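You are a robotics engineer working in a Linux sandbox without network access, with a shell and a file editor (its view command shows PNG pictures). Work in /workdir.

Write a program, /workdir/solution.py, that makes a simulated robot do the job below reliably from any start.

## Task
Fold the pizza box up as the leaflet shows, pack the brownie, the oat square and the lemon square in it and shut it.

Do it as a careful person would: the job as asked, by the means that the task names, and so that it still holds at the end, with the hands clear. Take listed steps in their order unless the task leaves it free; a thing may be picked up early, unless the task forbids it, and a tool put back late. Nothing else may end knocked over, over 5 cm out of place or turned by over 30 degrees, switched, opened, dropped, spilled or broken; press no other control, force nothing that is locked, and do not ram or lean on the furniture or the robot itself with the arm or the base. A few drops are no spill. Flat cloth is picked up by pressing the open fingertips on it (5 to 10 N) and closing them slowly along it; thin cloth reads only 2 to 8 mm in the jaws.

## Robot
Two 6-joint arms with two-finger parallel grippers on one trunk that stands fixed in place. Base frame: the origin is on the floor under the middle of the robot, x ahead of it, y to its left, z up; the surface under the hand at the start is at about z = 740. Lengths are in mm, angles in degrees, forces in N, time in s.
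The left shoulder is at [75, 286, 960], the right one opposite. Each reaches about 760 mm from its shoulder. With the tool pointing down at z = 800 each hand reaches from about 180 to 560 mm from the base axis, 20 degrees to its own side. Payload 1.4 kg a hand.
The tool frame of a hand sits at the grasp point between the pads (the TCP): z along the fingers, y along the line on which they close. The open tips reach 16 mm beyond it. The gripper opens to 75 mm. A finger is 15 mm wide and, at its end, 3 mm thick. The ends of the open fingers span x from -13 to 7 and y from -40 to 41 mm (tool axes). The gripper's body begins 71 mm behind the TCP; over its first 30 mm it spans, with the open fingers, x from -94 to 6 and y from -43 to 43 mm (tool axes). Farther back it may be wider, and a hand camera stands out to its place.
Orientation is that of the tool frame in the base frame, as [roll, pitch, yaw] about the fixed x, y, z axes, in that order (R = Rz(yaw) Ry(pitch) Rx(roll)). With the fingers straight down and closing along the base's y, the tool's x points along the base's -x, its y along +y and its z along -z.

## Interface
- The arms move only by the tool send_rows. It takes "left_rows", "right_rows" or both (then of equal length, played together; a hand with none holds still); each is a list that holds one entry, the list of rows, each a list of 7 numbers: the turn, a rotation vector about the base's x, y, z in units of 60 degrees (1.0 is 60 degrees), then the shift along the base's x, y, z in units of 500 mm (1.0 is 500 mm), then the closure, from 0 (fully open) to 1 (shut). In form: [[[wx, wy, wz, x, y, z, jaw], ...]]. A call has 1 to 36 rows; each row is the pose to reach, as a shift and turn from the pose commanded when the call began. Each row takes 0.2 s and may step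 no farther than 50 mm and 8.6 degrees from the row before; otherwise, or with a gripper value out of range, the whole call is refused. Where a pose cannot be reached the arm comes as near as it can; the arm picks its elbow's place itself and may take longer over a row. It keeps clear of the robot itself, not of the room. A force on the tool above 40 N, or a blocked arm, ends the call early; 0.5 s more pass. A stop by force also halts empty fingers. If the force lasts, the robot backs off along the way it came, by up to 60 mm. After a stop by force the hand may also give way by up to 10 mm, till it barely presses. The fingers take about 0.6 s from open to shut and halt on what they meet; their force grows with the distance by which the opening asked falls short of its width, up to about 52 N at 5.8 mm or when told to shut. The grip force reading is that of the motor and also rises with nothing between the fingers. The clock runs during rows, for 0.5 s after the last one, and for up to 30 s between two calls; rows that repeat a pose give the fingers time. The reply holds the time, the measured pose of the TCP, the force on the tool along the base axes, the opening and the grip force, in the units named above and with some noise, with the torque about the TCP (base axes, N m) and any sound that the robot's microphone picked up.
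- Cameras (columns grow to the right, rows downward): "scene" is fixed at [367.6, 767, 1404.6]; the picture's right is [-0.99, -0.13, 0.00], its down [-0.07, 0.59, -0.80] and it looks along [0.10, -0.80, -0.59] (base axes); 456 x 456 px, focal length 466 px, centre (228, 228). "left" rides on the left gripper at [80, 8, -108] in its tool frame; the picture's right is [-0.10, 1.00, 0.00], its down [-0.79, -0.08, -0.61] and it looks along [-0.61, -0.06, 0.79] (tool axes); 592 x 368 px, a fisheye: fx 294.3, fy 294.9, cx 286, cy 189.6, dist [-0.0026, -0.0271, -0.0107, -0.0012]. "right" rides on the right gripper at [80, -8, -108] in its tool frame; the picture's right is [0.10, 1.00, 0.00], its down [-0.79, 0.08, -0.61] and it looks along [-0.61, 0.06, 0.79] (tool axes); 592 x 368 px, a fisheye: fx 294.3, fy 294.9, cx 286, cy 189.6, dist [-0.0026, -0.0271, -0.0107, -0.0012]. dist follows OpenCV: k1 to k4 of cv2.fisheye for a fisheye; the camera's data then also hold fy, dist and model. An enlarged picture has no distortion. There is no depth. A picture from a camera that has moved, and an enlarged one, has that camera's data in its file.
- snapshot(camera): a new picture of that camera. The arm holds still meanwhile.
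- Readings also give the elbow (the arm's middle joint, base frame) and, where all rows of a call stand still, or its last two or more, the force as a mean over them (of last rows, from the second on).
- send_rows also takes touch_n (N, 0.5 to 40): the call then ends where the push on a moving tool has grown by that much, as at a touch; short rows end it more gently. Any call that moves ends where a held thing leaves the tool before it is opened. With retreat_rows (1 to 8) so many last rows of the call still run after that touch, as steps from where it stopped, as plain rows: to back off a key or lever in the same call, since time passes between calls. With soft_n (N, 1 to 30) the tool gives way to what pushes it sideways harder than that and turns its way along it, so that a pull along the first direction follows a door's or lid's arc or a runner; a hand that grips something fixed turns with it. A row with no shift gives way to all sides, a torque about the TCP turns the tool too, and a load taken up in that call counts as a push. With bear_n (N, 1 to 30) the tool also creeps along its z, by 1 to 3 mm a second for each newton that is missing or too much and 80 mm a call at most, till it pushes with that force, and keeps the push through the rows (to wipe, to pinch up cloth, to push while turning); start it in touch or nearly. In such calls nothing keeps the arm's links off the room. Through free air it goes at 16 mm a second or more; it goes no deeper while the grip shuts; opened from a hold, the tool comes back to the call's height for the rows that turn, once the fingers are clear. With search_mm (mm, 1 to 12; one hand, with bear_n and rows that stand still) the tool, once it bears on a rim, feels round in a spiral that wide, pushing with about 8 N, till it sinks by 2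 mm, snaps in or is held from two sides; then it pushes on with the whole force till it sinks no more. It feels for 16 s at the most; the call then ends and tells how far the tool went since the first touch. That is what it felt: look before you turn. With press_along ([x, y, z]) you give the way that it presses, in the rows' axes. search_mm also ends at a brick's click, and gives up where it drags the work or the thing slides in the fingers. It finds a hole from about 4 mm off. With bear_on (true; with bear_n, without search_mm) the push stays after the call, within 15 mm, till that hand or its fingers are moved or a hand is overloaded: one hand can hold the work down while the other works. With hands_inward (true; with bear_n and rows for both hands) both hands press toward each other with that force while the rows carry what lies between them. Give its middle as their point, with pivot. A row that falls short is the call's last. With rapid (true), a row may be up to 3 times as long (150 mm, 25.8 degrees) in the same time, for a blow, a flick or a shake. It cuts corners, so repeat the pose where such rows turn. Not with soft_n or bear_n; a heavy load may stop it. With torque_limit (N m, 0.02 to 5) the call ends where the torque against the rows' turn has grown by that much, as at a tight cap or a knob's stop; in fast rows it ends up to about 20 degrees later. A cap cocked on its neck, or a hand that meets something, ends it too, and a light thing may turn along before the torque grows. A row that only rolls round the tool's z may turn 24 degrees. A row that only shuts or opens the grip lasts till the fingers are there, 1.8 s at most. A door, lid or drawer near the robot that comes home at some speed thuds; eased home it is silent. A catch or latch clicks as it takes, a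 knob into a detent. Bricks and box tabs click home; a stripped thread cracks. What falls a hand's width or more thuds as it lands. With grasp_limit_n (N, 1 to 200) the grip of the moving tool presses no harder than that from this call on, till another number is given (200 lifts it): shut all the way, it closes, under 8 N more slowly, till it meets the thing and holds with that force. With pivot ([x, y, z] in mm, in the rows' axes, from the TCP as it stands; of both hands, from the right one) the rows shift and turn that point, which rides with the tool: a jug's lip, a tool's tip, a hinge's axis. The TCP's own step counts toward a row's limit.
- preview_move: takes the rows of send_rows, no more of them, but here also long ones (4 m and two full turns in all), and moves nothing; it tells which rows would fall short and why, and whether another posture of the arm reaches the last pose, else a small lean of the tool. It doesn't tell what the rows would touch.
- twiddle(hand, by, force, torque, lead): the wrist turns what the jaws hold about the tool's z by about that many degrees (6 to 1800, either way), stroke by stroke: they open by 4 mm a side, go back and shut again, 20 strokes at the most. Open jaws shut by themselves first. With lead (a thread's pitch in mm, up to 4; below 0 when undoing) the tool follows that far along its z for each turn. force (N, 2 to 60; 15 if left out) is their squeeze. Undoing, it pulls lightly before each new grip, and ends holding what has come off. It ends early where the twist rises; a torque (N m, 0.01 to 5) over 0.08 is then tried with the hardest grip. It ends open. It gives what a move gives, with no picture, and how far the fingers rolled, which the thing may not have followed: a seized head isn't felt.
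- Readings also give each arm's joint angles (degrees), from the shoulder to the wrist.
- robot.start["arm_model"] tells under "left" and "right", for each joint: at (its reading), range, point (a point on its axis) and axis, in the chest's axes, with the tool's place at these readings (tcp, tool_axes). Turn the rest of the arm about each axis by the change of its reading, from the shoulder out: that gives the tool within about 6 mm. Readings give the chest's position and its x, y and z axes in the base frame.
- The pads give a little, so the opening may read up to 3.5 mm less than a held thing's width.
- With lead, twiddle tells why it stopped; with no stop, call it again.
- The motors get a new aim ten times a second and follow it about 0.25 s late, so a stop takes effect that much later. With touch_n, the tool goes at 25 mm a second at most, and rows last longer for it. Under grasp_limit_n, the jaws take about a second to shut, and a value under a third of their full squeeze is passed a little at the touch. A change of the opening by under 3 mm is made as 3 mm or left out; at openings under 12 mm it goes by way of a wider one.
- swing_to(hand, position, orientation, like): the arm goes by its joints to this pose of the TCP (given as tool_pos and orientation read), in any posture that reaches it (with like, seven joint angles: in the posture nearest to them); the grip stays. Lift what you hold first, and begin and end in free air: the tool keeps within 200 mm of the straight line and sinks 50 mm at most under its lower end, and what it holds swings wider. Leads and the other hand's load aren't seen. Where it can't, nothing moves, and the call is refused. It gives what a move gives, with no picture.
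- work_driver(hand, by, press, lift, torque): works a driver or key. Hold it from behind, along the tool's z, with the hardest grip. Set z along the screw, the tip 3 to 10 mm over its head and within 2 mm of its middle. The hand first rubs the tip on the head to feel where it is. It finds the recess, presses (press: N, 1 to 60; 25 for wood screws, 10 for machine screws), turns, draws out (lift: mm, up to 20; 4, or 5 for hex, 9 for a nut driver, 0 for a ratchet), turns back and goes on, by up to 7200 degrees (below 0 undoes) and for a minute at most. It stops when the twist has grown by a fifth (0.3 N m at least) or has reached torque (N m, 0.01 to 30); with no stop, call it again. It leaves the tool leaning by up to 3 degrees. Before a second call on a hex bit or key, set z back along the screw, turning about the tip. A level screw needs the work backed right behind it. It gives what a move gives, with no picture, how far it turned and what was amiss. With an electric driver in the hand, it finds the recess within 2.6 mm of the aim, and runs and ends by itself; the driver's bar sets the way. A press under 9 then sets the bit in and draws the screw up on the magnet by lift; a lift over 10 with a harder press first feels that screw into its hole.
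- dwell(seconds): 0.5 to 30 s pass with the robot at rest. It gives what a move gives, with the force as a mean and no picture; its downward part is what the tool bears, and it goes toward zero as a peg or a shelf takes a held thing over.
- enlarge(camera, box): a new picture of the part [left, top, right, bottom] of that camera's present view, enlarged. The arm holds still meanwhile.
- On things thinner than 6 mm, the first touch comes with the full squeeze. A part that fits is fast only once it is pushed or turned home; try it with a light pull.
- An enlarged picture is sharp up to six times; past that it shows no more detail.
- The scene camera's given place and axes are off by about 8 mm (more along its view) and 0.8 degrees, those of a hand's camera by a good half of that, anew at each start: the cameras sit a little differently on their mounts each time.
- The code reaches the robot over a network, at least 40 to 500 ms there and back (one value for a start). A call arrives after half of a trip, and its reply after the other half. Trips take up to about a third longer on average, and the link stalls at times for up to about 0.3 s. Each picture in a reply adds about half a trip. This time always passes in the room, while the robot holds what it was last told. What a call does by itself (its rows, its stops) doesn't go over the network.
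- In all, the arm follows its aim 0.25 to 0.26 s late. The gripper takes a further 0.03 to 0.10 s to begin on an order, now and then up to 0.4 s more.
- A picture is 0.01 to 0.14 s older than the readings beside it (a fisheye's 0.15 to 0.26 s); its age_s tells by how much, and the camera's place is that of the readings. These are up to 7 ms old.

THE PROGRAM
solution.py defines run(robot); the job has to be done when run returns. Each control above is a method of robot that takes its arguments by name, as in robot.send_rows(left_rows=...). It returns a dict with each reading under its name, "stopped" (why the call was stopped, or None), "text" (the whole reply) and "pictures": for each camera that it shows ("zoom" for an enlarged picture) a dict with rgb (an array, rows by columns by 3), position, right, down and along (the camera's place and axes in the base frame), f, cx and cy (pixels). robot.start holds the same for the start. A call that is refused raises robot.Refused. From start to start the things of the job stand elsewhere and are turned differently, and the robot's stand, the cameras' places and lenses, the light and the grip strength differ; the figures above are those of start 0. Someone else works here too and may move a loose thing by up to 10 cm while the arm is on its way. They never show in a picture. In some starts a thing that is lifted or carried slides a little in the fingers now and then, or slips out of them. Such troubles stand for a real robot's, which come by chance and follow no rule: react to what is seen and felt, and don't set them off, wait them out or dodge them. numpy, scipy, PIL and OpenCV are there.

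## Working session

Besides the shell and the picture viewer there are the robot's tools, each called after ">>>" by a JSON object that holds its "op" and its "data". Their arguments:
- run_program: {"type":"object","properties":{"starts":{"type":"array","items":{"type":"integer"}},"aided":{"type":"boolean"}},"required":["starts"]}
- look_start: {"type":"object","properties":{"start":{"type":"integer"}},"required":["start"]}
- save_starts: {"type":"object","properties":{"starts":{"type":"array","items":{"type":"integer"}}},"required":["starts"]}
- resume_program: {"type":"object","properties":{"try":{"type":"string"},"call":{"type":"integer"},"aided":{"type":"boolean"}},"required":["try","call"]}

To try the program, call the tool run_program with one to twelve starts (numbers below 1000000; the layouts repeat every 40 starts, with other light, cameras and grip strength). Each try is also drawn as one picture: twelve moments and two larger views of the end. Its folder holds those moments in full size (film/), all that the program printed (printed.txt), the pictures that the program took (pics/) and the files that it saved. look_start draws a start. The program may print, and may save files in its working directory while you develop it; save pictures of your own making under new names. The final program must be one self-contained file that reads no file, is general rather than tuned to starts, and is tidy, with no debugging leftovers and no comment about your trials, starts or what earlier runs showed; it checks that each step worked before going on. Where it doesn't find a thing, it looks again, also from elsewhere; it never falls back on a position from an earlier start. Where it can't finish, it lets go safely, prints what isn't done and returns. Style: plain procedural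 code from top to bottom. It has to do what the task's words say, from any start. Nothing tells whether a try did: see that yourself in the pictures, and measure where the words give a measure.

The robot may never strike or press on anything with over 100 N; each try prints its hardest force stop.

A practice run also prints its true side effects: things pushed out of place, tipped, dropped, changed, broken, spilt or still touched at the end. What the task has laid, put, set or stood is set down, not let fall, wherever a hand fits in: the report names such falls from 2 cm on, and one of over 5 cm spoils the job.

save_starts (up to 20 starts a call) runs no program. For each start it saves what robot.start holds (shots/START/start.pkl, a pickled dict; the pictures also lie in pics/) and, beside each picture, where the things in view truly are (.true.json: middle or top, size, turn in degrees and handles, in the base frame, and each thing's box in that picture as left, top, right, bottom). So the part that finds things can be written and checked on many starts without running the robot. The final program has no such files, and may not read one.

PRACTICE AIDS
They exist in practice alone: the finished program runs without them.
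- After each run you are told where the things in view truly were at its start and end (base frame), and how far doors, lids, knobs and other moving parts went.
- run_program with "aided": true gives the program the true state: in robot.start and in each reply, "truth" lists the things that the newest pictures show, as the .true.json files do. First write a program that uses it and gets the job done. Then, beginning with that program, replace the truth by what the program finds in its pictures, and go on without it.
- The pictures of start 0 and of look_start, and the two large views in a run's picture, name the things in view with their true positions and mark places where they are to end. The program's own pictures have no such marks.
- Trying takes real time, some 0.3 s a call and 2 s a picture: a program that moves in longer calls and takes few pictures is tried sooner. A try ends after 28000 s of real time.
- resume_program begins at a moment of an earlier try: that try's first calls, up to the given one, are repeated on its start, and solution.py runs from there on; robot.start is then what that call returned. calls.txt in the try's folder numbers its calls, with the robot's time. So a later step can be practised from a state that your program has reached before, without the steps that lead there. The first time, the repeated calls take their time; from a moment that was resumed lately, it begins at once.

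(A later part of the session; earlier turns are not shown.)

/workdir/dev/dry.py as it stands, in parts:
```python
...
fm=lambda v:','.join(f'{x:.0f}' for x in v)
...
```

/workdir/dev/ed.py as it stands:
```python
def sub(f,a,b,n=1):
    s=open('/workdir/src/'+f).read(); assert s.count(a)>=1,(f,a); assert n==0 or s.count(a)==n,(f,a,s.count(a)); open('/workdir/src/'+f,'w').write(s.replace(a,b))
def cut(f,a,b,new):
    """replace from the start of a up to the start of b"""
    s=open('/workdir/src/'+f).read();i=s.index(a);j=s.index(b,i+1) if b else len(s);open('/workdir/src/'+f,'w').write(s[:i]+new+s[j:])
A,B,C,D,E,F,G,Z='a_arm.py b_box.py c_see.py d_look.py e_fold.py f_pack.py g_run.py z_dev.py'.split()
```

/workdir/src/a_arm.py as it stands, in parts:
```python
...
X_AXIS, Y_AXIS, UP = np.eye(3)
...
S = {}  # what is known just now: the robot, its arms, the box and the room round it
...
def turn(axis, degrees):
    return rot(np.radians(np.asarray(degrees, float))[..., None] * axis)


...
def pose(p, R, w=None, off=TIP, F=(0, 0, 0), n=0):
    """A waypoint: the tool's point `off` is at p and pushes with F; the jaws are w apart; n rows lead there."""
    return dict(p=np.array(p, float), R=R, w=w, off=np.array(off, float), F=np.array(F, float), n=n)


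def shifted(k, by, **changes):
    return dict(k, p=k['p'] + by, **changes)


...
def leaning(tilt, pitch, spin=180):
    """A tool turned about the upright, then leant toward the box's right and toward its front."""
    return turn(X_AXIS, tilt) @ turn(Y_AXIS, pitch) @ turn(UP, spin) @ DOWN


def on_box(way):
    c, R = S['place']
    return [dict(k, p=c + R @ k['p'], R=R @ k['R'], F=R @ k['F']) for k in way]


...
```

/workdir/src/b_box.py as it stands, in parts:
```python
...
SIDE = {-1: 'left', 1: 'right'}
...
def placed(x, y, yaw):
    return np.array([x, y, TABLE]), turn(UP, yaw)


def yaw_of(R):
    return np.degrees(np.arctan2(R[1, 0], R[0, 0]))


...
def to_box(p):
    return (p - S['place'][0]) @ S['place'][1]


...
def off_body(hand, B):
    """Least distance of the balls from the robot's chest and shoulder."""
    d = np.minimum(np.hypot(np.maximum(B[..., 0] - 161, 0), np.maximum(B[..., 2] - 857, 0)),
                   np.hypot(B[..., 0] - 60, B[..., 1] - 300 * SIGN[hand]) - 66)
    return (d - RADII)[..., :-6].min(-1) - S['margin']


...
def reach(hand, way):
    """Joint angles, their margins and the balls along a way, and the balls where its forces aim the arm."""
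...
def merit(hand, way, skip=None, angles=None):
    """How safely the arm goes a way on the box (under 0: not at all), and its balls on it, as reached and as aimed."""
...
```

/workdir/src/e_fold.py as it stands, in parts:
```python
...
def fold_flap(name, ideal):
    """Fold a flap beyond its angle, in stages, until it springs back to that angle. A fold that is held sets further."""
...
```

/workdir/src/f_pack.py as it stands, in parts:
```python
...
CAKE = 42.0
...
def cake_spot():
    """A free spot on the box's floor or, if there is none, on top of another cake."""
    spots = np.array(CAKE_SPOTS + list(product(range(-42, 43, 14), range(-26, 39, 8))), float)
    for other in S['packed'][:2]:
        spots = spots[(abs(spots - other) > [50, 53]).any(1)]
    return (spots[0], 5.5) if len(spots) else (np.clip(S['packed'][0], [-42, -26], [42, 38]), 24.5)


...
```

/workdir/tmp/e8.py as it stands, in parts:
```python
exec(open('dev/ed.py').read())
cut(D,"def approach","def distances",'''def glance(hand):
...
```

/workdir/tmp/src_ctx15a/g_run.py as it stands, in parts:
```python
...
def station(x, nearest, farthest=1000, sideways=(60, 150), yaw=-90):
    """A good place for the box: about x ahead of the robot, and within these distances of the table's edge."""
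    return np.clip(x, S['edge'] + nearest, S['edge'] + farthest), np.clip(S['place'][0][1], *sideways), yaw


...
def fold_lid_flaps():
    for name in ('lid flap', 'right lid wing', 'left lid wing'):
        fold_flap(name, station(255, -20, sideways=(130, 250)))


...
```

```bash
cd /workdir && cat > tmp/t80.py <<'E'
import sys
sys.argv=['x','6-5','13']
exec(open('/workdir/dev/dry.py').read())
S['angles'].update({'back wall':36,'lid':11})
cake=(np.array([212,-82,771.]),0)
for pl in [(365,126,-90),(330,170,-90),(400,200,-90)]:
  S['place']=placed(*pl);S['packed']=[np.array([0,-26.]),np.array([-36,32.])]
  local,(spot,z)=to_box(cake[0]-15.5*UP),cake_spot()
  rows=[]
  for (s, hand), pitch, quarter in product(SIDE.items(), (15, 25, 35, 45), range(4)):
        spin, level = cake[1] - yaw_of(S['place'][1]) + 90 * quarter, leaning(0, s * pitch, 90 + 90 * s)
        held, halfway = turn(UP, spin) @ level, turn(UP, ((spin + 180) % 360 - 180) / 2) @ level
        gate, low = np.array([np.clip(local[0], -125, 125), spot[1], 75]), 53 if abs(local[0]) > 170 else 75
        taking = [pose(local + 50 * UP, held, 75), pose(local + 8 * UP, held, 70), pose(local, held, 70)]
        carrying = [pose([*local[:2], low], held, 0), pose([*(local + gate)[:2] / 2, low], halfway, 0), pose(gate, level, 0),
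                    pose([*spot, 73], level, 0), pose([*spot, z], level, 0)]
        way = [shifted(k, (47.5 - local[2]) * UP) for k in taking] + [shifted(k, 8 * UP, w=CAKE) for k in carrying]
        Q, margin, _, aimed = reach(hand, on_box(taking + carrying))
        rows.append((min(4*margin.min(),2*off_body(hand,aimed).min()),hand,pitch,quarter,fm(margin),fm(off_body(hand,aimed)),round(merit(hand,way,())[0]),round(abs(np.diff(Q[:,5])).max(),1)))
  for r in sorted(rows)[::-1][:4]: sys.stdout.write(str(pl)+str(r)+'\n')
E
timeout 100 python3 tmp/t80.py 2>&1 | cut -c1-250
```

```text
[13] 309,126,-96 e125 t0 cpu0
(365, 126, -90)(np.float64(-28.087701064220923), 'left', 35, 2, '-7,-7,-7,-7,29,59,56,56', '34,5,0,28,102,189,170,182', -48, np.float64(0.7))
(365, 126, -90)(np.float64(-33.22705182176651), 'left', 15, 0, '42,49,49,45,56,41,46,59', '23,-9,-17,21,42,190,190,182', 28, np.float64(1.0))
(365, 126, -90)(np.float64(-35.84601217257331), 'left', 25, 2, '-0,-0,-0,-0,33,52,54,58', '23,-10,-18,15,88,190,182,182', -22, np.float64(0.6))
(365, 126, -90)(np.float64(-41.131542263143274), 'right', 15, 2, '40,36,36,39,59,41,13,18', '23,-12,-21,17,41,190,190,182', 24, np.float64(0.9))
(330, 170, -90)(np.float64(-28.087701064220923), 'left', 35, 2, '-7,-7,-7,-7,28,58,50,47', '34,5,0,28,85,154,130,146', -48, np.float64(0.7))
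(330, 170, -90)(np.float64(-33.22705182176651), 'left', 15, 0, '42,49,49,45,59,48,51,56', '23,-9,-17,21,29,156,154,147', 28, np.float64(1.0))
(330, 170, -90)(np.float64(-35.84601217257331), 'left', 25, 2, '-0,-0,-0,-0,33,58,54,51', '23,-10,-18,15,72,156,139,147', -22, np.float64(0.6))
(330, 170, -90)(np.float64(-41.131542263143274), 'right', 15, 2, '40,36,36,39,60,40,7,12', '23,-12,-21,17,29,157,156,146', 24, np.float64(0.9))
(400, 200, -90)(np.float64(-28.087701064220923), 'left', 35, 2, '-7,-7,-7,-7,22,56,41,41', '34,5,0,28,118,202,189,206', -48, np.float64(0.6))
(400, 200, -90)(np.float64(-33.22705182176651), 'left', 15, 0, '42,49,49,45,58,41,43,48', '23,-9,-17,21,56,224,202,218', 28, np.float64(1.1))
(400, 200, -90)(np.float64(-35.84601217257331), 'left', 25, 2, '-0,-0,-0,-0,27,49,45,45', '23,-10,-18,15,104,215,193,209', -22, np.float64(0.5))
(400, 200, -90)(np.float64(-42.0), 'left', 15, 2, '5,5,5,5,32,41,43,48', '12,-19,-21,2,91,224,202,218', -5, np.float64(0.5))
```

```bash
cd /workdir && python3 - <<'E'
exec(open('dev/ed.py').read())
sub(G,"""    for name in ('lid flap', 'right lid wing', 'left lid wing'):
        fold_flap(name, station(255, -20, sideways=(130, 250)))""","""    for name in ('lid flap', 'right lid wing', 'left lid wing'):
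        fold_flap(name, station(242, -33, sideways=(180, 250)))""")
E
(timeout 250 python3 dev/dry.py -v 4-4 1 2 3 4 12 2>&1 | cut -c1-700 > tmp/o1.txt &) ; timeout 250 python3 dev/dry.py -v 4-4 6 7 10 0 22 2>&1 | cut -c1-700; sleep 5; cat tmp/o1.txt
```

```text
[6] 326,218,-101 e125 |4 drag>242,218,-90 flap('lid flap', 51, True):l21/n4 flap('lid flap', 51, True):l21/n2 flap('lid flap', 51, True):l21/n2 flap('lid flap', 51, True):l21/n2 flap('lid flap', 51, True):l21/n2 flap('lid flap', 51, True):l21/n2 flap('right lid wing', 32, False):l17/n2 flap('right lid wing', 51, False):l14/n2 flap('left lid wing', 32, False):l20/n2 flap('left lid wing', 51, False):l14/n2 t388 cpu9
[7] 330,112,-57 e175 |4 drag>242,180,-90 flap('lid flap', 51, True):l21/n4 flap('lid flap', 51, True):l21/n2 flap('lid flap', 51, True):l21/n2 flap('lid flap', 51, True):l21/n2 flap('lid flap', 51, True):l21/n2 flap('lid flap', 51, True):l21/n2 flap('right lid wing', 32, False):l13/n2 flap('right lid wing', 51, False):l14/n2 flap('left lid wing', 32, False):l20/n2 flap('left lid wing', 51, False):l14/n2 t384 cpu7
[10] 360,176,-114 e175 |4 drag>242,180,-90 flap('lid flap', 51, True):l21/n4 flap('lid flap', 51, True):l21/n2 flap('lid flap', 51, True):l21/n2 flap('lid flap', 51, True):l21/n2 flap('lid flap', 51, True):l21/n2 flap('lid flap', 51, True):l21/n2 flap('right lid wing', 32, False):l13/n2 flap('right lid wing', 51, False):l14/n2 flap('left lid wing', 32, False):l20/n2 flap('left lid wing', 51, False):l14/n2 t384 cpu8
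[0] 409,74,-52 e275 |4 drag>326,127,-71 drag>284,154,-80 drag>263,167,-85 flap('lid flap', 51, True):l21/n8 flap('lid flap', 51, True):l21/n2 flap('lid flap', 51, True):l21/n2 flap('lid flap', 51, True):l21/n2 flap('lid flap', 51, True):l21/n2 flap('lid flap', 51, True):l21/n2 drag>257,195,-102 flap('right lid wing', 32, False):l15/n18 flap('right lid wing', 51, False):l14/n2 flap('left lid wing', 32, False):l20/n2 flap('left lid wing', 51, False):l14/n2 t435 cpu13
[22] 295,7,-78 e125 |4 drag>257,120,-114 flap('lid flap', 51, True):r16/n17 flap('lid flap', 51, True):r16/n2 flap('lid flap', 51, True):r16/n2 flap('lid flap', 51, True):r16/n2 flap('lid flap', 51, True):r16/n2 flap('lid flap', 51, True):r16/n2 drag>257,60,-102 flap('right lid wing', 32, False):r16/n21 flap('right lid wing', 51, False):l14/n2 flap('left lid wing', 32, False):l19/n2 flap('left lid wing', 51, False):l14/n2 t370 cpu14
```

```bash
cd /workdir && sed -i 's/station(242, -33, sideways=(180, 250))/station(242, -20, sideways=(185, 250))/' src/g_run.py && cat tmp/o1.txt | cut -c1-100,420-700; cp -r src tmp/src_ctx16a; bash dev/mk.sh; python3 -c "import ast;ast.parse(open('solution.py').read())"
```

```text
[1] 383,165,-89 e225 |4 drag>242,180,-90 flap('lid flap', 51, True):l21/n4 flap('lid flap', 51, True
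[2] 385,136,-58 e225 |4 drag>242,180,-90 flap('lid flap', 51, True):l21/n3 flap('lid flap', 51, True
[3] 342,179,-86 e175 |4 drag>242,180,-90 flap('lid flap', 51, True):l21/n4 flap('lid flap', 51, Trueg', 51, False):l14/n2 t412 cpu15
[4] 369,217,-87 e225 |4 drag>242,217,-90 flap('lid flap', 51, True):l21/n4 flap('lid flap', 51, True
[12] 458,67,-74 e175 |4 drag>242,135,-90 flap('lid flap', 51, True):l21/n4 flap('lid flap', 51, Trueg', 32, False):l18/n12 flap('left lid wing', 51, False):l14/n2 t432 cpu15
```

>>> {"op": "run_program", "data": {"starts": [41,42,43,44,46,47,50,51,52,54], "aided": true}}

```text
start 41: the program ran to its end; ended at 155 s after 66 calls; force stops 0; side effects: none; picture: runs/072_start41/film.png
truly, at the start (base frame, mm): pizza box middle [383.0, 165.0, 741.0], turned -89.0 degrees; brownie middle [553.0, -256.0, 761.0], turned 12.0 degrees; pizza box inside top [385.0, 165.0, 743.0], turned -89.0 degrees; oat square middle [540.0, -167.0, 761.0], turned 2.0 degrees; lemon square middle [527.0, -78.0, 761.0], turned 11.0 degrees; pizza box front wall middle [278.0, 163.0, 741.0], turned to -0.0 degrees (shut 90.0, open 0.0); pizza box right front ear middle [277.0, 63.0, 741.0], turned to -0.0 degrees (shut 90.0, open 0.0); pizza box wall top middle [251.0, 163.0, 741.0], turned to -0.0 degrees (shut 90.0, open 0.0); pizza box right side middle [384.0, 64.0, 741.0], turned to -0.0 degrees (shut 90.0, open 0.0); pizza box inner wall middle [224.0, 163.0, 741.0], turned to -0.0 degrees (shut 90.0, open 0.0); pizza box left front ear middle [275.0, 263.0, 741.0], turned to -0.0 degrees (shut 90.0, open 0.0); blue tray middle [414.0, -488.0, 755.0], turned -90.0 degrees; pizza box left side middle [382.0, 265.0, 741.0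], turned to -0.0 degrees (shut 90.0, open 0.0); pizza box back wall middle [488.0, 166.0, 741.0], turned to -0.0 degrees (shut 90.0, open 0.0); pizza box right back ear middle [489.0, 66.0, 741.0], turned to 0.0 degrees (shut 90.0, open 0.0); sponge rack middle [314.0, -700.0, 769.0], turned -87.0 degrees
truly, at the end (base frame, mm): pizza box middle [384.0, 166.0, 741.0], turned -88.0 degrees; brownie middle [553.0, -256.0, 761.0], turned 12.0 degrees; pizza box inside top [385.0, 166.0, 743.0], turned -88.0 degrees; oat square middle [540.0, -167.0, 761.0], turned 2.0 degrees; lemon square middle [527.0, -78.0, 761.0], turned 11.0 degrees; carbon cartridge middle [389.0, 395.0, 790.0], turned -90.0 degrees; mineral cartridge middle [474.0, 395.0, 790.0], turned -90.0 degrees; pizza box left side middle [381.0, 261.0, 756.0], turned to 37.8 degrees (shut 90.0, open 0.0); pizza box left front ear middle [274.0, 258.0, 756.0], turned to 0.0 degrees (shut 90.0, open 0.0); pizza box left back ear middle [486.0, 264.0, 756.0], turned to 0.3 degrees (shut 90.0, open 0.0); sediment cartridge middle [559.0, 395.0, 790.0], turned -90.0 degrees; pizza box front wall middle [278.0, 163.0, 742.0], turned to 0.0 degrees (shut 90.0, open 0.0); pizza box back wall middle [489.0, 169.0, 742.0], turned to 0.0 degrees (shut 90.0, open 0.0); pizza box wall top middle [252.0, 163.0, 742.0], turned to -0.0 degrees (shut 90.0, open 0.0); pizza box left lid wing middle [590.0, 262.0, 742.0], turned to 0.0 degrees (shut 90.0, open 0.0); pizza box inner wall middle [225.0, 162.0, 742.0], turned to -0.0 degrees (shut 90.0, open 0.0)
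truly, parts that move: pizza box front wall turns from 90 (shut) to 0 (open) degrees: -0 at the start, -0 to 0.1 on the way, 0 at the end; pizza box right front ear turns from 90 (shut) to 0 (open) degrees: -0 at the start, -0 to -0 on the way, 0 at the end; pizza box wall top turns from 90 (shut) to 0 (open) degrees: -0 at the start, -0 to -0 on the way, -0 at the end; pizza box right side turns from 90 (shut) to 0 (open) degrees: -0 at the start, -0 to -0 on the way, 0 at the end; pizza box inner wall turns from 90 (shut) to 0 (open) degrees: -0 at the start, -0 to -0 on the way, -0 at the end; pizza box left front ear turns from 90 (shut) to 0 (open) degrees: -0 at the start, -0 to -0 on the way, 0 at the end; pizza box left side turns from 90 (shut) to 0 (open) degrees: -0 at the start, -0 to 78 on the way, 37.8 at the end; pizza box back wall turns from 90 (shut) to 0 (open) degrees: -0 at the start, -0 to 0.2 on the way, 0 at the end

start 42: the program ran to its end; ended at 166 s after 65 calls; force stops 0; side effects: none; picture: runs/072_start42/film.png
truly, at the start (base frame, mm): pizza box middle [385.0, 136.0, 741.0], turned -58.0 degrees; brownie middle [510.0, -57.0, 761.0], turned -149.0 degrees; pizza box inside top [386.0, 137.0, 743.0], turned -58.0 degrees; oat square middle [551.0, -138.0, 761.0], turned -159.0 degrees; lemon square middle [593.0, -218.0, 761.0], turned -150.0 degrees; pizza box wall top middle [272.0, 67.0, 741.0], turned to -0.0 degrees (shut 90.0, open 0.0); pizza box front wall middle [295.0, 81.0, 741.0], turned to -0.0 degrees (shut 90.0, open 0.0); pizza box inner wall middle [250.0, 53.0, 741.0], turned to -0.0 degrees (shut 90.0, open 0.0); pizza box left front ear middle [241.0, 165.0, 741.0], turned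 to -0.0 degrees (shut 90.0, open 0.0); pizza box right front ear middle [346.0, -5.0, 741.0], turned to -0.0 degrees (shut 90.0, open 0.0); pizza box left side middle [333.0, 222.0, 741.0], turned to -0.0 degrees (shut 90.0, open 0.0); serving board middle [551.0, -138.0, 746.0], turned -153.0 degrees; pizza box right side middle [437.0, 51.0, 741.0], turned to -0.0 degrees (shut 90.0, open 0.0); pizza box back wall middle [475.0, 192.0, 741.0], turned to -0.0 degrees (shut 90.0, open 0.0); pizza box left back ear middle [422.0, 276.0, 741.0], turned to 0.0 degrees (shut 90.0, open 0.0); blue tray middle [414.0, -488.0, 755.0], turned -90.0 degrees
truly, at the end (base frame, mm): pizza box middle [384.0, 139.0, 742.0], turned -58.0 degrees; brownie middle [510.0, -57.0, 761.0], turned -149.0 degrees; pizza box inside top [385.0, 140.0, 743.0], turned -58.0 degrees; oat square middle [551.0, -138.0, 761.0], turned -159.0 degrees; lemon square middle [593.0, -218.0, 761.0], turned -150.0 degrees; pizza box left side middle [333.0, 220.0, 755.0], turned to 36.1 degrees (shut 90.0, open 0.0); carbon cartridge middle [389.0, 395.0, 790.0], turned -90.0 degrees; pizza box left back ear middle [422.0, 275.0, 755.0], turned to 0.3 degrees (shut 90.0, open 0.0); pizza box left front ear middle [242.0, 163.0, 755.0], turned to 0.1 degrees (shut 90.0, open 0.0); mineral cartridge middle [474.0, 395.0, 790.0], turned -90.0 degrees; pizza box back wall middle [473.0, 194.0, 742.0], turned to -0.0 degrees (shut 90.0, open 0.0); pizza box front wall middle [294.0, 83.0, 742.0], turned to 0.0 degrees (shut 90.0, open 0.0); pizza box left lid wing middle [513.0, 325.0, 742.0], turned to 0.0 degrees (shut 90.0, open 0.0); pizza box wall top middle [272.0, 69.0, 742.0], turned to -0.0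 degrees (shut 90.0, open 0.0); pizza box inner wall middle [249.0, 55.0, 742.0], turned to -0.0 degrees (shut 90.0, open 0.0); seal ring middle [349.0, 543.0, 762.0], turned -90.0 degrees
truly, parts that move: pizza box wall top turns from 90 (shut) to 0 (open) degrees: -0 at the start, -0 to -0 on the way, -0 at the end; pizza box front wall turns from 90 (shut) to 0 (open) degrees: -0 at the start, -0 to -0 on the way, 0 at the end; pizza box inner wall turns from 90 (shut) to 0 (open) degrees: -0 at the start, -0 to -0 on the way, -0 at the end; pizza box left front ear turns from 90 (shut) to 0 (open) degrees: -0 at the start, -0 to 0.1 on the way, 0.1 at the end; pizza box right front ear turns from 90 (shut) to 0 (open) degrees: -0 at the start, -0 to -0 on the way, -0 at the end; pizza box left side turns from 90 (shut) to 0 (open) degrees: -0 at the start, -0 to 73.4 on the way, 36.1 at the end; pizza box right side turns from 90 (shut) to 0 (open) degrees: -0 at the start, -0 to -0 on the way, -0 at the end; pizza box back wall turns from 90 (shut) to 0 (open) degrees: -0 at the start, -0 to 0.4 on the way, -0 at the end

start 43: the program ran to its end; ended at 186 s after 75 calls; force stops 0; side effects: none; picture: runs/072_start43/film.png
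truly, at the start (base frame, mm): pizza box middle [342.0, 179.0, 741.0], turned -86.0 degrees; brownie middle [588.0, -155.0, 761.0], turned 31.0 degrees; pizza box inside top [344.0, 179.0, 743.0], turned -86.0 degrees; oat square middle [547.0, -75.0, 761.0], turned 21.0 degrees; lemon square middle [505.0, 4.0, 761.0], turned 30.0 degrees; pizza box front wall middle [237.0, 171.0, 741.0], turned to -0.0 degrees (shut 90.0, open 0.0); pizza box right side middle [349.0, 79.0, 741.0], turned to -0.0 degrees (shut 90.0, open 0.0); pizza box wall top middle [210.0, 170.0, 741.0], turned to -0.0 degrees (shut 90.0, open 0.0); pizza box right front ear middle [242.0, 71.0, 741.0], turned to -0.0 degrees (shut 90.0, open 0.0); pizza box inner wall middle [184.0, 168.0, 741.0], turned to -0.0 degrees (shut 90.0, open 0.0); pizza box left side middle [335.0, 279.0, 741.0], turned to -0.0 degrees (shut 90.0, open 0.0); pizza box left front ear middle [228.0, 271.0, 741.0], turned to -0.0 degrees (shut 90.0, open 0.0); pizza box back wall middle [447.0, 186.0, 741.0], turned to -0.0 degrees (shut 90.0, open 0.0); pizza box right back ear middle [453.0, 86.0, 741.0], turned to 0.0 degrees (shut 90.0, open 0.0); pizza box left back ear middle [440.0, 285.0, 741.0], turned to 0.0 degrees (shut 90.0, open 0.0); serving board middle [547.0, -75.0, 746.0], turned 27.0 degrees
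truly, at the end (base frame, mm): pizza box middle [342.0, 180.0, 741.0], turned -85.0 degrees; brownie middle [588.0, -155.0, 761.0], turned 31.0 degrees; pizza box inside top [344.0, 180.0, 743.0], turned -85.0 degrees; oat square middle [547.0, -75.0, 761.0], turned 21.0 degrees; lemon square middle [505.0, 4.0, 761.0], turned 30.0 degrees; pizza box left side middle [335.0, 274.0, 756.0], turned to 37.8 degrees (shut 90.0, open 0.0); pizza box left front ear middle [228.0, 266.0, 756.0], turned to 0.0 degrees (shut 90.0, open 0.0); pizza box left back ear middle [439.0, 283.0, 756.0], turned to 0.1 degrees (shut 90.0, open 0.0); carbon cartridge middle [339.0, 495.0, 790.0], turned -90.0 degrees; mineral cartridge middle [424.0, 495.0, 790.0], turned -90.0 degrees; pizza box front wall middle [237.0, 171.0, 742.0], turned to 0.0 degrees (shut 90.0, open 0.0); pizza box back wall middle [447.0, 188.0, 741.0], turned to 0.0 degrees (shut 90.0, open 0.0); pizza box wall top middle [211.0, 169.0, 742.0], turned to -0.0 degrees (shut 90.0, open 0.0); pizza box inner wall middle [184.0, 167.0, 742.0], turned to -0.0 degrees (shut 90.0, open 0.0); pizza box left lid wing middle [543.0, 286.0, 742.0], turned to 0.0 degrees (shut 90.0, open 0.0); sediment cartridge middle [509.0, 495.0, 790.0], turned -90.0 degrees
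truly, parts that move: pizza box front wall turns from 90 (shut) to 0 (open) degrees: -0 at the start, -0 to 0.1 on the way, 0 at the end; pizza box right side turns from 90 (shut) to 0 (open) degrees: -0 at the start, -0 to -0 on the way, 0 at the end; pizza box wall top turns from 90 (shut) to 0 (open) degrees: -0 at the start, -0 to -0 on the way, -0 at the end; pizza box right front ear turns from 90 (shut) to 0 (open) degrees: -0 at the start, -0 to -0 on the way, -0 at the end; pizza box inner wall turns from 90 (shut) to 0 (open) degrees: -0 at the start, -0 to -0 on the way, -0 at the end; pizza box left side turns from 90 (shut) to 0 (open) degrees: -0 at the start, -0 to 79.2 on the way, 37.8 at the end; pizza box left front ear turns from 90 (shut) to 0 (open) degrees: -0 at the start, -0 to -0 on the way, 0 at the end; pizza box back wall turns from 90 (shut) to 0 (open) degrees: -0 at the start, -0 to 0.2 on the way, 0 at the end

start 44: the program ran to its end; ended at 147 s after 65 calls; force stops 0; side effects: none; picture: runs/072_start44/film.png
truly, at the start (base frame, mm): pizza box middle [369.0, 217.0, 741.0], turned -87.0 degrees; brownie middle [572.0, -66.0, 761.0], turned 132.0 degrees; pizza box inside top [371.0, 217.0, 743.0], turned -87.0 degrees; oat square middle [502.0, -122.0, 761.0], turned 122.0 degrees; lemon square middle [431.0, -178.0, 761.0], turned 131.0 degrees; pizza box front wall middle [264.0, 211.0, 741.0], turned to -0.0 degrees (shut 90.0, open 0.0); blue tray middle [414.0, -438.0, 755.0], turned -90.0 degrees; pizza box wall top middle [237.0, 210.0, 741.0], turned to -0.0 degrees (shut 90.0, open 0.0); pizza box left side middle [363.0, 317.0, 741.0], turned to -0.0 degrees (shut 90.0, open 0.0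); pizza box left front ear middle [256.0, 311.0, 741.0], turned to -0.0 degrees (shut 90.0, open 0.0); pizza box inner wall middle [210.0, 208.0, 741.0], turned to -0.0 degrees (shut 90.0, open 0.0); pizza box right side middle [374.0, 117.0, 741.0], turned to -0.0 degrees (shut 90.0, open 0.0); pizza box right front ear middle [267.0, 111.0, 741.0], turned to -0.0 degrees (shut 90.0, open 0.0); pizza box back wall middle [474.0, 223.0, 741.0], turned to -0.0 degrees (shut 90.0, open 0.0); sponge rack middle [314.0, -650.0, 769.0], turned -87.0 degrees; pizza box left back ear middle [468.0, 323.0, 741.0], turned to 0.0 degrees (shut 90.0, open 0.0)
truly, at the end (base frame, mm): pizza box middle [369.0, 219.0, 742.0], turned -86.0 degrees; brownie middle [572.0, -66.0, 761.0], turned 132.0 degrees; pizza box inside top [371.0, 219.0, 743.0], turned -86.0 degrees; oat square middle [502.0, -122.0, 761.0], turned 122.0 degrees; lemon square middle [431.0, -178.0, 761.0], turned 131.0 degrees; carbon cartridge middle [389.0, 445.0, 790.0], turned -90.0 degrees; pizza box left side middle [363.0, 314.0, 756.0], turned to 38.3 degrees (shut 90.0, open 0.0); pizza box left front ear middle [256.0, 306.0, 756.0], turned to 0.0 degrees (shut 90.0, open 0.0); pizza box left back ear middle [468.0, 320.0, 756.0], turned to 0.3 degrees (shut 90.0, open 0.0); mineral cartridge middle [474.0, 445.0, 790.0], turned -90.0 degrees; pizza box front wall middle [264.0, 212.0, 742.0], turned to 0.0 degrees (shut 90.0, open 0.0); pizza box back wall middle [475.0, 225.0, 742.0], turned to -0.0 degrees (shut 90.0, open 0.0); pizza box wall top middle [238.0, 210.0, 742.0], turned to -0.0 degrees (shut 90.0, open 0.0); sediment cartridge middle [559.0, 445.0, 790.0], turned -90.0 degrees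; pizza box inner wall middle [211.0, 208.0, 742.0], turned to -0.0 degrees (shut 90.0, open 0.0); pizza box left lid wing middle [572.0, 322.0, 742.0], turned to 0.0 degrees (shut 90.0, open 0.0)
truly, parts that move: pizza box front wall turns from 90 (shut) to 0 (open) degrees: -0 at the start, -0 to -0 on the way, 0 at the end; pizza box wall top turns from 90 (shut) to 0 (open) degrees: -0 at the start, -0 to -0 on the way, -0 at the end; pizza box left side turns from 90 (shut) to 0 (open) degrees: -0 at the start, -0 to 78.9 on the way, 38.3 at the end; pizza box left front ear turns from 90 (shut) to 0 (open) degrees: -0 at the start, -0 to -0 on the way, 0 at the end; pizza box inner wall turns from 90 (shut) to 0 (open) degrees: -0 at the start, -0 to -0 on the way, -0 at the end; pizza box right side turns from 90 (shut) to 0 (open) degrees: -0 at the start, -0 to -0 on the way, -0 at the end; pizza box right front ear turns from 90 (shut) to 0 (open) degrees: -0 at the start, -0 to -0 on the way, 0 at the end; pizza box back wall turns from 90 (shut) to 0 (open) degrees: -0 at the start, -0 to 0.2 on the way, -0 at the end

start 46: the program ran to its end; ended at 164 s after 66 calls; force stops 0; side effects: none; picture: runs/072_start46/film.png
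truly, at the start (base frame, mm): pizza box middle [326.0, 218.0, 741.0], turned -101.0 degrees; brownie middle [481.0, -153.0, 761.0], turned 46.0 degrees; pizza box inside top [328.0, 217.0, 743.0], turned -101.0 degrees; oat square middle [420.0, -86.0, 761.0], turned 36.0 degrees; lemon square middle [359.0, -20.0, 761.0], turned 45.0 degrees; blue tray middle [314.0, -438.0, 755.0], turned -90.0 degrees; pizza box front wall middle [223.0, 237.0, 741.0], turned to -0.0 degrees (shut 90.0, open 0.0); pizza box right side middle [307.0, 119.0, 741.0], turned to -0.0 degrees (shut 90.0, open 0.0); pizza box right front ear middle [202.0, 140.0, 741.0], turned to -0.0 degrees (shut 90.0, open 0.0); pizza box wall top middle [196.0, 242.0, 741.0], turned to -0.0 degrees (shut 90.0, open 0.0); pizza box inner wall middle [170.0, 247.0, 741.0], turned to 0.0 degrees (shut 90.0, open 0.0); soap dispenser middle [444.0, -615.0, 789.0], turned -90.0 degrees; pizza box left side middle [345.0, 316.0, 741.0], turned to -0.0 degrees (shut 90.0, open 0.0); pizza box left front ear middle [239.0, 336.0, 741.0], turned to -0.0 degrees (shut 90.0, open 0.0); sponge rack middle [214.0, -650.0, 769.0], turned -87.0 degrees; pizza box back wall middle [429.0, 198.0, 741.0], turned to -0.0 degrees (shut 90.0, open 0.0)
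truly, at the end (base frame, mm): pizza box middle [326.0, 217.0, 741.0], turned -100.0 degrees; brownie middle [481.0, -153.0, 761.0], turned 46.0 degrees; pizza box inside top [328.0, 217.0, 743.0], turned -100.0 degrees; oat square middle [420.0, -86.0, 761.0], turned 36.0 degrees; lemon square middle [359.0, -20.0, 761.0], turned 45.0 degrees; mineral cartridge middle [374.0, 445.0, 790.0], turned -90.0 degrees; carbon cartridge middle [289.0, 445.0, 790.0], turned -90.0 degrees; sediment cartridge middle [459.0, 445.0, 790.0], turned -90.0 degrees; pizza box left side middle [343.0, 311.0, 757.0], turned to 39.3 degrees (shut 90.0, open 0.0); pizza box left front ear middle [238.0, 330.0, 756.0], turned to 0.0 degrees (shut 90.0, open 0.0); pizza box left back ear middle [446.0, 292.0, 756.0], turned to 0.3 degrees (shut 90.0, open 0.0); gooseneck spout middle [550.0, 445.0, 841.0], turned -90.0 degrees; pizza box front wall middle [223.0, 236.0, 742.0], turned to 0.0 degrees (shut 90.0, open 0.0); pizza box back wall middle [430.0, 199.0, 741.0], turned to -0.0 degrees (shut 90.0, open 0.0); seal ring middle [249.0, 593.0, 762.0], turned -90.0 degrees; spout stand middle [569.0, 445.0, 758.0], turned -90.0 degrees
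truly, parts that move: pizza box front wall turns from 90 (shut) to 0 (open) degrees: -0 at the start, -0 to -0 on the way, 0 at the end; pizza box right side turns from 90 (shut) to 0 (open) degrees: -0 at the start, -0 to -0 on the way, -0 at the end; pizza box right front ear turns from 90 (shut) to 0 (open) degrees: -0 at the start, -0 to -0 on the way, -0 at the end; pizza box wall top turns from 90 (shut) to 0 (open) degrees: -0 at the start, -0 to -0 on the way, -0 at the end; pizza box inner wall turns from 90 (shut) to 0 (open) degrees: 0 at the start, 0 to 0 on the way, -0 at the end; pizza box left side turns from 90 (shut) to 0 (open) degrees: -0 at the start, -0 to 80.2 on the way, 39.3 at the end; pizza box left front ear turns from 90 (shut) to 0 (open) degrees: -0 at the start, -0 to -0 on the way, 0 at the end; pizza box back wall turns from 90 (shut) to 0 (open) degrees: -0 at the start, -0 to 0.2 on the way, -0 at the end

start 47: the program ran to its end; ended at 342 s after 150 calls; force stops 0; side effects: none; picture: runs/072_start47/film.png
truly, at the start (base frame, mm): pizza box middle [330.0, 112.0, 741.0], turned -57.0 degrees; brownie middle [413.0, -107.0, 761.0], turned -130.0 degrees; pizza box inside top [331.0, 113.0, 743.0], turned -57.0 degrees; oat square middle [478.0, -169.0, 761.0], turned -140.0 degrees; lemon square middle [542.0, -232.0, 761.0], turned -131.0 degrees; pizza box front wall middle [242.0, 55.0, 741.0], turned to -0.0 degrees (shut 90.0, open 0.0); pizza box right side middle [385.0, 29.0, 741.0], turned to -0.0 degrees (shut 90.0, open 0.0); pizza box left side middle [275.0, 196.0, 741.0], turned to 0.0 degrees (shut 90.0, open 0.0); pizza box wall top middle [219.0, 40.0, 741.0], turned to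 -0.0 degrees (shut 90.0, open 0.0); pizza box right front ear middle [295.0, -30.0, 741.0], turned to -0.0 degrees (shut 90.0, open 0.0); pizza box back wall middle [418.0, 170.0, 741.0], turned to -0.0 degrees (shut 90.0, open 0.0); pizza box inner wall middle [197.0, 26.0, 741.0], turned to -0.0 degrees (shut 90.0, open 0.0); pizza box left front ear middle [185.0, 138.0, 741.0], turned to -0.0 degrees (shut 90.0, open 0.0); serving board middle [478.0, -169.0, 746.0], turned -134.0 degrees; pizza box right back ear middle [472.0, 86.0, 741.0], turned to 0.0 degrees (shut 90.0, open 0.0); pizza box left back ear middle [363.0, 253.0, 741.0], turned to 0.0 degrees (shut 90.0, open 0.0)
truly, at the end (base frame, mm): pizza box middle [379.0, 91.0, 741.0], turned -53.0 degrees; brownie middle [414.0, -107.0, 761.0], turned -130.0 degrees; pizza box inside top [381.0, 92.0, 743.0], turned -53.0 degrees; oat square middle [478.0, -170.0, 761.0], turned -140.0 degrees; lemon square middle [542.0, -233.0, 761.0], turned -131.0 degrees; pizza box left side middle [323.0, 166.0, 757.0], turned to 41.2 degrees (shut 90.0, open 0.0); pizza box left front ear middle [237.0, 102.0, 757.0], turned to 0.3 degrees (shut 90.0, open 0.0); pizza box left back ear middle [407.0, 229.0, 757.0], turned to 0.5 degrees (shut 90.0, open 0.0); pizza box front wall middle [295.0, 27.0, 742.0], turned to 0.1 degrees (shut 90.0, open 0.0); pizza box wall top middle [273.0, 11.0, 742.0], turned to -0.0 degrees (shut 90.0, open 0.0); pizza box back wall middle [464.0, 154.0, 742.0], turned to 0.0 degrees (shut 90.0, open 0.0); pizza box inner wall middle [252.0, -4.0, 742.0], turned to -0.0 degrees (shut 90.0, open 0.0); carbon cartridge middle [339.0, 395.0, 790.0], turned -90.0 degrees; pizza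 box right side middle [439.0, 10.0, 742.0], turned to 0.3 degrees (shut 90.0, open 0.0); pizza box left lid wing middle [492.0, 288.0, 742.0], turned to 0.2 degrees (shut 90.0, open 0.0); mineral cartridge middle [424.0, 395.0, 790.0], turned -90.0 degrees
truly, parts that move: pizza box front wall turns from 90 (shut) to 0 (open) degrees: -0 at the start, -0 to 0.3 on the way, 0.1 at the end; pizza box right side turns from 90 (shut) to 0 (open) degrees: -0 at the start, -0 to 0.4 on the way, 0.3 at the end; pizza box left side turns from 90 (shut) to 0 (open) degrees: 0 at the start, 0 to 83.8 on the way, 41.2 at the end; pizza box wall top turns from 90 (shut) to 0 (open) degrees: -0 at the start, -0 to -0 on the way, -0 at the end; pizza box right front ear turns from 90 (shut) to 0 (open) degrees: -0 at the start, -0 to 0.2 on the way, 0.2 at the end; pizza box back wall turns from 90 (shut) to 0 (open) degrees: -0 at the start, -0 to 0.1 on the way, 0 at the end; pizza box inner wall turns from 90 (shut) to 0 (open) degrees: -0 at the start, -0 to -0 on the way, -0 at the end; pizza box left front ear turns from 90 (shut) to 0 (open) degrees: -0 at the start, -0 to 0.4 on the way, 0.3 at the end

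start 50: the program ran to its end; ended at 204 s after 85 calls; force stops 0; side effects: none; picture: runs/072_start50/film.png
truly, at the start (base frame, mm): pizza box middle [360.0, 176.0, 741.0], turned -114.0 degrees; brownie middle [458.0, -213.0, 761.0], turned 53.0 degrees; pizza box inside top [362.0, 175.0, 743.0], turned -114.0 degrees; oat square middle [390.0, -154.0, 761.0], turned 43.0 degrees; lemon square middle [322.0, -96.0, 761.0], turned 52.0 degrees; serving board middle [390.0, -154.0, 746.0], turned 49.0 degrees; pizza box right side middle [320.0, 84.0, 741.0], turned to -0.0 degrees (shut 90.0, open 0.0); pizza box front wall middle [264.0, 218.0, 741.0], turned to -0.0 degrees (shut 90.0, open 0.0); pizza box left side middle [401.0, 268.0, 741.0], turned to -0.0 degrees (shut 90.0, open 0.0); pizza box back wall middle [457.0, 134.0, 741.0], turned to -0.0 degrees (shut 90.0, open 0.0); pizza box wall top middle [239.0, 229.0, 741.0], turned to -0.0 degrees (shut 90.0, open 0.0); pizza box right front ear middle [222.0, 128.0, 741.0], turned to -0.0 degrees (shut 90.0, open 0.0); pizza box right back ear middle [416.0, 43.0, 741.0], turned to 0.0 degrees (shut 90.0, open 0.0); pizza box left front ear middle [302.0, 311.0, 741.0], turned to -0.0 degrees (shut 90.0, open 0.0); pizza box left back ear middle [496.0, 226.0, 741.0], turned to 0.0 degrees (shut 90.0, open 0.0); pizza box inner wall middle [215.0, 240.0, 741.0], turned to 0.0 degrees (shut 90.0, open 0.0)
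truly, at the end (base frame, mm): pizza box middle [359.0, 172.0, 741.0], turned -112.0 degrees; brownie middle [458.0, -213.0, 761.0], turned 53.0 degrees; pizza box inside top [361.0, 171.0, 743.0], turned -112.0 degrees; oat square middle [390.0, -154.0, 761.0], turned 43.0 degrees; lemon square middle [322.0, -96.0, 761.0], turned 52.0 degrees; mineral cartridge middle [424.0, 395.0, 790.0], turned -90.0 degrees; carbon cartridge middle [339.0, 395.0, 790.0], turned -90.0 degrees; sediment cartridge middle [509.0, 395.0, 790.0], turned -90.0 degrees; pizza box left side middle [392.0, 252.0, 763.0], turned to 63.8 degrees (shut 90.0, open 0.0); pizza box left front ear middle [293.0, 293.0, 763.0], turned to 0.0 degrees (shut 90.0, open 0.0); pizza box left back ear middle [489.0, 212.0, 763.0], turned to 0.2 degrees (shut 90.0, open 0.0); gooseneck spout middle [601.0, 395.0, 841.0], turned -90.0 degrees; pizza box front wall middle [262.0, 212.0, 742.0], turned to 0.1 degrees (shut 90.0, open 0.0); pizza box wall top middle [237.0, 222.0, 742.0], turned to -0.0 degrees (shut 90.0, open 0.0); pizza box back wall middle [456.0, 132.0, 741.0], turned to 0.0 degrees (shut 90.0, open 0.0); spout stand middle [619.0, 395.0, 758.0], turned -90.0 degrees
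truly, parts that move: pizza box right side turns from 90 (shut) to 0 (open) degrees: -0 at the start, -0 to 0.1 on the way, 0.1 at the end; pizza box front wall turns from 90 (shut) to 0 (open) degrees: -0 at the start, -0 to 0.1 on the way, 0.1 at the end; pizza box left side turns from 90 (shut) to 0 (open) degrees: -0 at the start, -0 to 122.5 on the way, 63.8 at the end; pizza box back wall turns from 90 (shut) to 0 (open) degrees: -0 at the start, -0 to 0.1 on the way, 0 at the end; pizza box wall top turns from 90 (shut) to 0 (open) degrees: -0 at the start, -0 to -0 on the way, -0 at the end; pizza box right front ear turns from 90 (shut) to 0 (open) degrees: -0 at the start, -0 to -0 on the way, -0 at the end; pizza box right back ear turns from 90 (shut) to 0 (open) degrees: 0 at the start, 0 to 0.2 on the way, 0.2 at the end; pizza box left front ear turns from 90 (shut) to 0 (open) degrees: -0 at the start, -0 to -0 on the way, 0 at the end

start 51: the program ran to its end; ended at 147 s after 65 calls; force stops 0; side effects: none; picture: runs/072_start51/film.png
truly, at the start (base frame, mm): pizza box middle [385.0, 216.0, 741.0], turned -100.0 degrees; brownie middle [564.0, -192.0, 761.0], turned 27.0 degrees; pizza box inside top [387.0, 215.0, 743.0], turned -100.0 degrees; oat square middle [528.0, -109.0, 761.0], turned 17.0 degrees; lemon square middle [492.0, -27.0, 761.0], turned 26.0 degrees; blue tray middle [364.0, -438.0, 755.0], turned -90.0 degrees; soap dispenser middle [494.0, -615.0, 789.0], turned -90.0 degrees; sponge rack middle [264.0, -650.0, 769.0], turned -87.0 degrees; pizza box right front ear middle [263.0, 135.0, 741.0], turned to -0.0 degrees (shut 90.0, open 0.0); pizza box right side middle [369.0, 117.0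, 741.0], turned to -0.0 degrees (shut 90.0, open 0.0); tidy base middle [374.0, -700.0, 754.0], turned -90.0 degrees; pizza box front wall middle [281.0, 233.0, 741.0], turned to -0.0 degrees (shut 90.0, open 0.0); pizza box wall top middle [255.0, 238.0, 741.0], turned to -0.0 degrees (shut 90.0, open 0.0); pizza box inner wall middle [229.0, 242.0, 741.0], turned to 0.0 degrees (shut 90.0, open 0.0); pizza box right back ear middle [472.0, 100.0, 741.0], turned to 0.0 degrees (shut 90.0, open 0.0); pizza box left front ear middle [296.0, 332.0, 741.0], turned to -0.0 degrees (shut 90.0, open 0.0)
truly, at the end (base frame, mm): pizza box middle [385.0, 216.0, 741.0], turned -99.0 degrees; brownie middle [564.0, -192.0, 761.0], turned 27.0 degrees; pizza box inside top [386.0, 216.0, 743.0], turned -99.0 degrees; oat square middle [528.0, -109.0, 761.0], turned 17.0 degrees; lemon square middle [492.0, -27.0, 761.0], turned 26.0 degrees; mineral cartridge middle [424.0, 445.0, 790.0], turned -90.0 degrees; carbon cartridge middle [339.0, 445.0, 790.0], turned -90.0 degrees; sediment cartridge middle [509.0, 445.0, 790.0], turned -90.0 degrees; pizza box left side middle [400.0, 310.0, 756.0], turned to 38.8 degrees (shut 90.0, open 0.0); pizza box left back ear middle [503.0, 292.0, 756.0], turned to 0.3 degrees (shut 90.0, open 0.0); pizza box left front ear middle [294.0, 327.0, 756.0], turned to 0.0 degrees (shut 90.0, open 0.0); gooseneck spout middle [601.0, 445.0, 841.0], turned -90.0 degrees; pizza box back wall middle [489.0, 199.0, 741.0], turned to 0.0 degrees (shut 90.0, open 0.0); pizza box front wall middle [281.0, 233.0, 742.0], turned to 0.1 degrees (shut 90.0, open 0.0); spout stand middle [619.0, 445.0, 758.0], turned -90.0 degrees; pizza box wall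 top middle [254.0, 237.0, 742.0], turned to -0.0 degrees (shut 90.0, open 0.0)
truly, parts that move: pizza box right front ear turns from 90 (shut) to 0 (open) degrees: -0 at the start, -0 to -0 on the way, -0 at the end; pizza box right side turns from 90 (shut) to 0 (open) degrees: -0 at the start, -0 to -0 on the way, -0 at the end; pizza box front wall turns from 90 (shut) to 0 (open) degrees: -0 at the start, -0 to 0.1 on the way, 0.1 at the end; pizza box wall top turns from 90 (shut) to 0 (open) degrees: -0 at the start, -0 to -0 on the way, -0 at the end; pizza box inner wall turns from 90 (shut) to 0 (open) degrees: 0 at the start, 0 to 0 on the way, -0 at the end; pizza box right back ear turns from 90 (shut) to 0 (open) degrees: 0 at the start, 0 to 0 on the way, 0 at the end; pizza box left front ear turns from 90 (shut) to 0 (open) degrees: -0 at the start, -0 to -0 on the way, 0 at the end; pizza box back wall turns from 90 (shut) to 0 (open) degrees: -0 at the start, -0 to 0.1 on the way, 0 at the end

start 52: the program ran to its end; ended at 150 s after 65 calls; force stops 0; side effects: none; picture: runs/072_start52/film.png
truly, at the start (base frame, mm): pizza box middle [458.0, 67.0, 741.0], turned -74.0 degrees; brownie middle [513.0, -157.0, 761.0], turned 171.0 degrees; pizza box inside top [459.0, 67.0, 743.0], turned -74.0 degrees; oat square middle [493.0, -245.0, 761.0], turned 161.0 degrees; lemon square middle [473.0, -332.0, 761.0], turned 170.0 degrees; pizza box left front ear middle [327.0, 134.0, 741.0], turned to -0.0 degrees (shut 90.0, open 0.0); pizza box wall top middle [331.0, 31.0, 741.0], turned to -0.0 degrees (shut 90.0, open 0.0); pizza box front wall middle [356.0, 38.0, 741.0], turned to -0.0 degrees (shut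 90.0, open 0.0); pizza box inner wall middle [305.0, 24.0, 741.0], turned to 0.0 degrees (shut 90.0, open 0.0); pizza box left side middle [430.0, 163.0, 741.0], turned to -0.0 degrees (shut 90.0, open 0.0); serving board middle [493.0, -245.0, 746.0], turned 167.0 degrees; pizza box right front ear middle [382.0, -59.0, 741.0], turned to -0.0 degrees (shut 90.0, open 0.0); carbon cartridge middle [339.0, 295.0, 790.0], turned -90.0 degrees; mineral cartridge middle [424.0, 295.0, 790.0], turned -90.0 degrees; pizza box right side middle [485.0, -29.0, 741.0], turned to -0.0 degrees (shut 90.0, open 0.0); pizza box left back ear middle [531.0, 192.0, 741.0], turned to 0.0 degrees (shut 90.0, open 0.0)
truly, at the end (base frame, mm): pizza box middle [457.0, 69.0, 741.0], turned -74.0 degrees; brownie middle [513.0, -157.0, 761.0], turned 171.0 degrees; pizza box inside top [459.0, 69.0, 743.0], turned -74.0 degrees; oat square middle [493.0, -245.0, 761.0], turned 161.0 degrees; lemon square middle [473.0, -332.0, 761.0], turned 170.0 degrees; mineral cartridge middle [424.0, 295.0, 790.0], turned -90.0 degrees; carbon cartridge middle [339.0, 295.0, 790.0], turned -90.0 degrees; sediment cartridge middle [509.0, 295.0, 790.0], turned -90.0 degrees; pizza box left side middle [431.0, 161.0, 754.0], turned to 32.1 degrees (shut 90.0, open 0.0); pizza box left back ear middle [532.0, 190.0, 754.0], turned to 0.1 degrees (shut 90.0, open 0.0); pizza box left front ear middle [328.0, 132.0, 754.0], turned to 0.0 degrees (shut 90.0, open 0.0); gooseneck spout middle [601.0, 295.0, 841.0], turned -90.0 degrees; pizza box front wall middle [356.0, 40.0, 742.0], turned to 0.0 degrees (shut 90.0, open 0.0); pizza box back wall middle [559.0, 98.0, 741.0], turned to -0.0 degrees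 (shut 90.0, open 0.0); spout stand middle [619.0, 295.0, 758.0], turned -90.0 degrees; pizza box wall top middle [330.0, 32.0, 742.0], turned to -0.0 degrees (shut 90.0, open 0.0)
truly, parts that move: pizza box left front ear turns from 90 (shut) to 0 (open) degrees: -0 at the start, -0 to -0 on the way, 0 at the end; pizza box wall top turns from 90 (shut) to 0 (open) degrees: -0 at the start, -0 to -0 on the way, -0 at the end; pizza box front wall turns from 90 (shut) to 0 (open) degrees: -0 at the start, -0 to -0 on the way, 0 at the end; pizza box inner wall turns from 90 (shut) to 0 (open) degrees: 0 at the start, 0 to 0 on the way, -0 at the end; pizza box left side turns from 90 (shut) to 0 (open) degrees: -0 at the start, -0 to 67.9 on the way, 32.1 at the end; pizza box right front ear turns from 90 (shut) to 0 (open) degrees: -0 at the start, -0 to -0 on the way, -0 at the end; pizza box right side turns from 90 (shut) to 0 (open) degrees: -0 at the start, -0 to -0 on the way, -0 at the end; pizza box left back ear turns from 90 (shut) to 0 (open) degrees: 0 at the start, 0 to 0.1 on the way, 0.1 at the end

start 54: the program ran to its end; ended at 152 s after 66 calls; force stops 0; side effects: none; picture: runs/072_start54/film.png
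truly, at the start (base frame, mm): pizza box middle [330.0, 206.0, 741.0], turned -61.0 degrees; brownie middle [436.0, -29.0, 761.0], turned -113.0 degrees; pizza box inside top [332.0, 207.0, 743.0], turned -61.0 degrees; oat square middle [516.0, -70.0, 761.0], turned -123.0 degrees; lemon square middle [596.0, -111.0, 761.0], turned -114.0 degrees; blue tray middle [364.0, -438.0, 755.0], turned -90.0 degrees; pizza box front wall middle [238.0, 156.0, 741.0], turned to -0.0 degrees (shut 90.0, open 0.0); pizza box wall top middle [214.0, 143.0, 741.0], turned to -0.0 degrees (shut 90.0, open 0.0); pizza box right front ear middle [284.0, 67.0, 741.0], turned to -0.0 degrees (shut 90.0, open 0.0); pizza box inner wall middle [191.0, 130.0, 741.0], turned to -0.0 degrees (shut 90.0, open 0.0); pizza box right side middle [378.0, 118.0, 741.0], turned to 0.0 degrees (shut 90.0, open 0.0); pizza box left front ear middle [188.0, 242.0, 741.0], turned to -0.0 degrees (shut 90.0, open 0.0); pizza box left side middle [282.0, 294.0, 741.0], turned to 0.0 degrees (shut 90.0, open 0.0); pizza box back wall middle [423.0, 256.0, 741.0], turned to 0.0 degrees (shut 90.0, open 0.0); pizza box right back ear middle [470.0, 168.0, 741.0], turned to 0.0 degrees (shut 90.0, open 0.0); pizza box left back ear middle [375.0, 344.0, 741.0], turned to 0.0 degrees (shut 90.0, open 0.0)
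truly, at the end (base frame, mm): pizza box middle [328.0, 208.0, 741.0], turned -62.0 degrees; brownie middle [436.0, -29.0, 761.0], turned -113.0 degrees; pizza box inside top [330.0, 209.0, 743.0], turned -62.0 degrees; oat square middle [516.0, -70.0, 761.0], turned -123.0 degrees; lemon square middle [596.0, -111.0, 761.0], turned -114.0 degrees; pizza box left side middle [284.0, 293.0, 755.0], turned to 36.1 degrees (shut 90.0, open 0.0); pizza box left front ear middle [189.0, 243.0, 755.0], turned to 0.0 degrees (shut 90.0, open 0.0); pizza box left back ear middle [376.0, 342.0, 755.0], turned to 0.2 degrees (shut 90.0, open 0.0); carbon cartridge middle [339.0, 445.0, 790.0], turned -90.0 degrees; pizza box front wall middle [235.0, 159.0, 742.0], turned to 0.2 degrees (shut 90.0, open 0.0); pizza box back wall middle [421.0, 258.0, 741.0], turned to 0.0 degrees (shut 90.0, open 0.0); mineral cartridge middle [424.0, 445.0, 790.0], turned -90.0 degrees; pizza box wall top middle [212.0, 147.0, 742.0], turned to -0.0 degrees (shut 90.0, open 0.0); pizza box inner wall middle [188.0, 134.0, 742.0], turned to -0.0 degrees (shut 90.0, open 0.0); pizza box left lid wing middle [470.0, 386.0, 742.0], turned to 0.0 degrees (shut 90.0, open 0.0); pizza box right side middle [375.0, 120.0, 741.0], turned to -0.0 degrees (shut 90.0, open 0.0)
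truly, parts that move: pizza box front wall turns from 90 (shut) to 0 (open) degrees: -0 at the start, -0 to 0.2 on the way, 0.2 at the end; pizza box wall top turns from 90 (shut) to 0 (open) degrees: -0 at the start, -0 to -0 on the way, -0 at the end; pizza box right front ear turns from 90 (shut) to 0 (open) degrees: -0 at the start, -0 to -0 on the way, -0 at the end; pizza box inner wall turns from 90 (shut) to 0 (open) degrees: -0 at the start, -0 to -0 on the way, -0 at the end; pizza box right side turns from 90 (shut) to 0 (open) degrees: 0 at the start, 0 to 0 on the way, -0 at the end; pizza box left front ear turns from 90 (shut) to 0 (open) degrees: -0 at the start, -0 to -0 on the way, 0 at the end; pizza box left side turns from 90 (shut) to 0 (open) degrees: 0 at the start, 0 to 74.7 on the way, 36.1 at the end; pizza box back wall turns from 90 (shut) to 0 (open) degrees: 0 at the start, 0 to 0.2 on the way, 0 at the end
```

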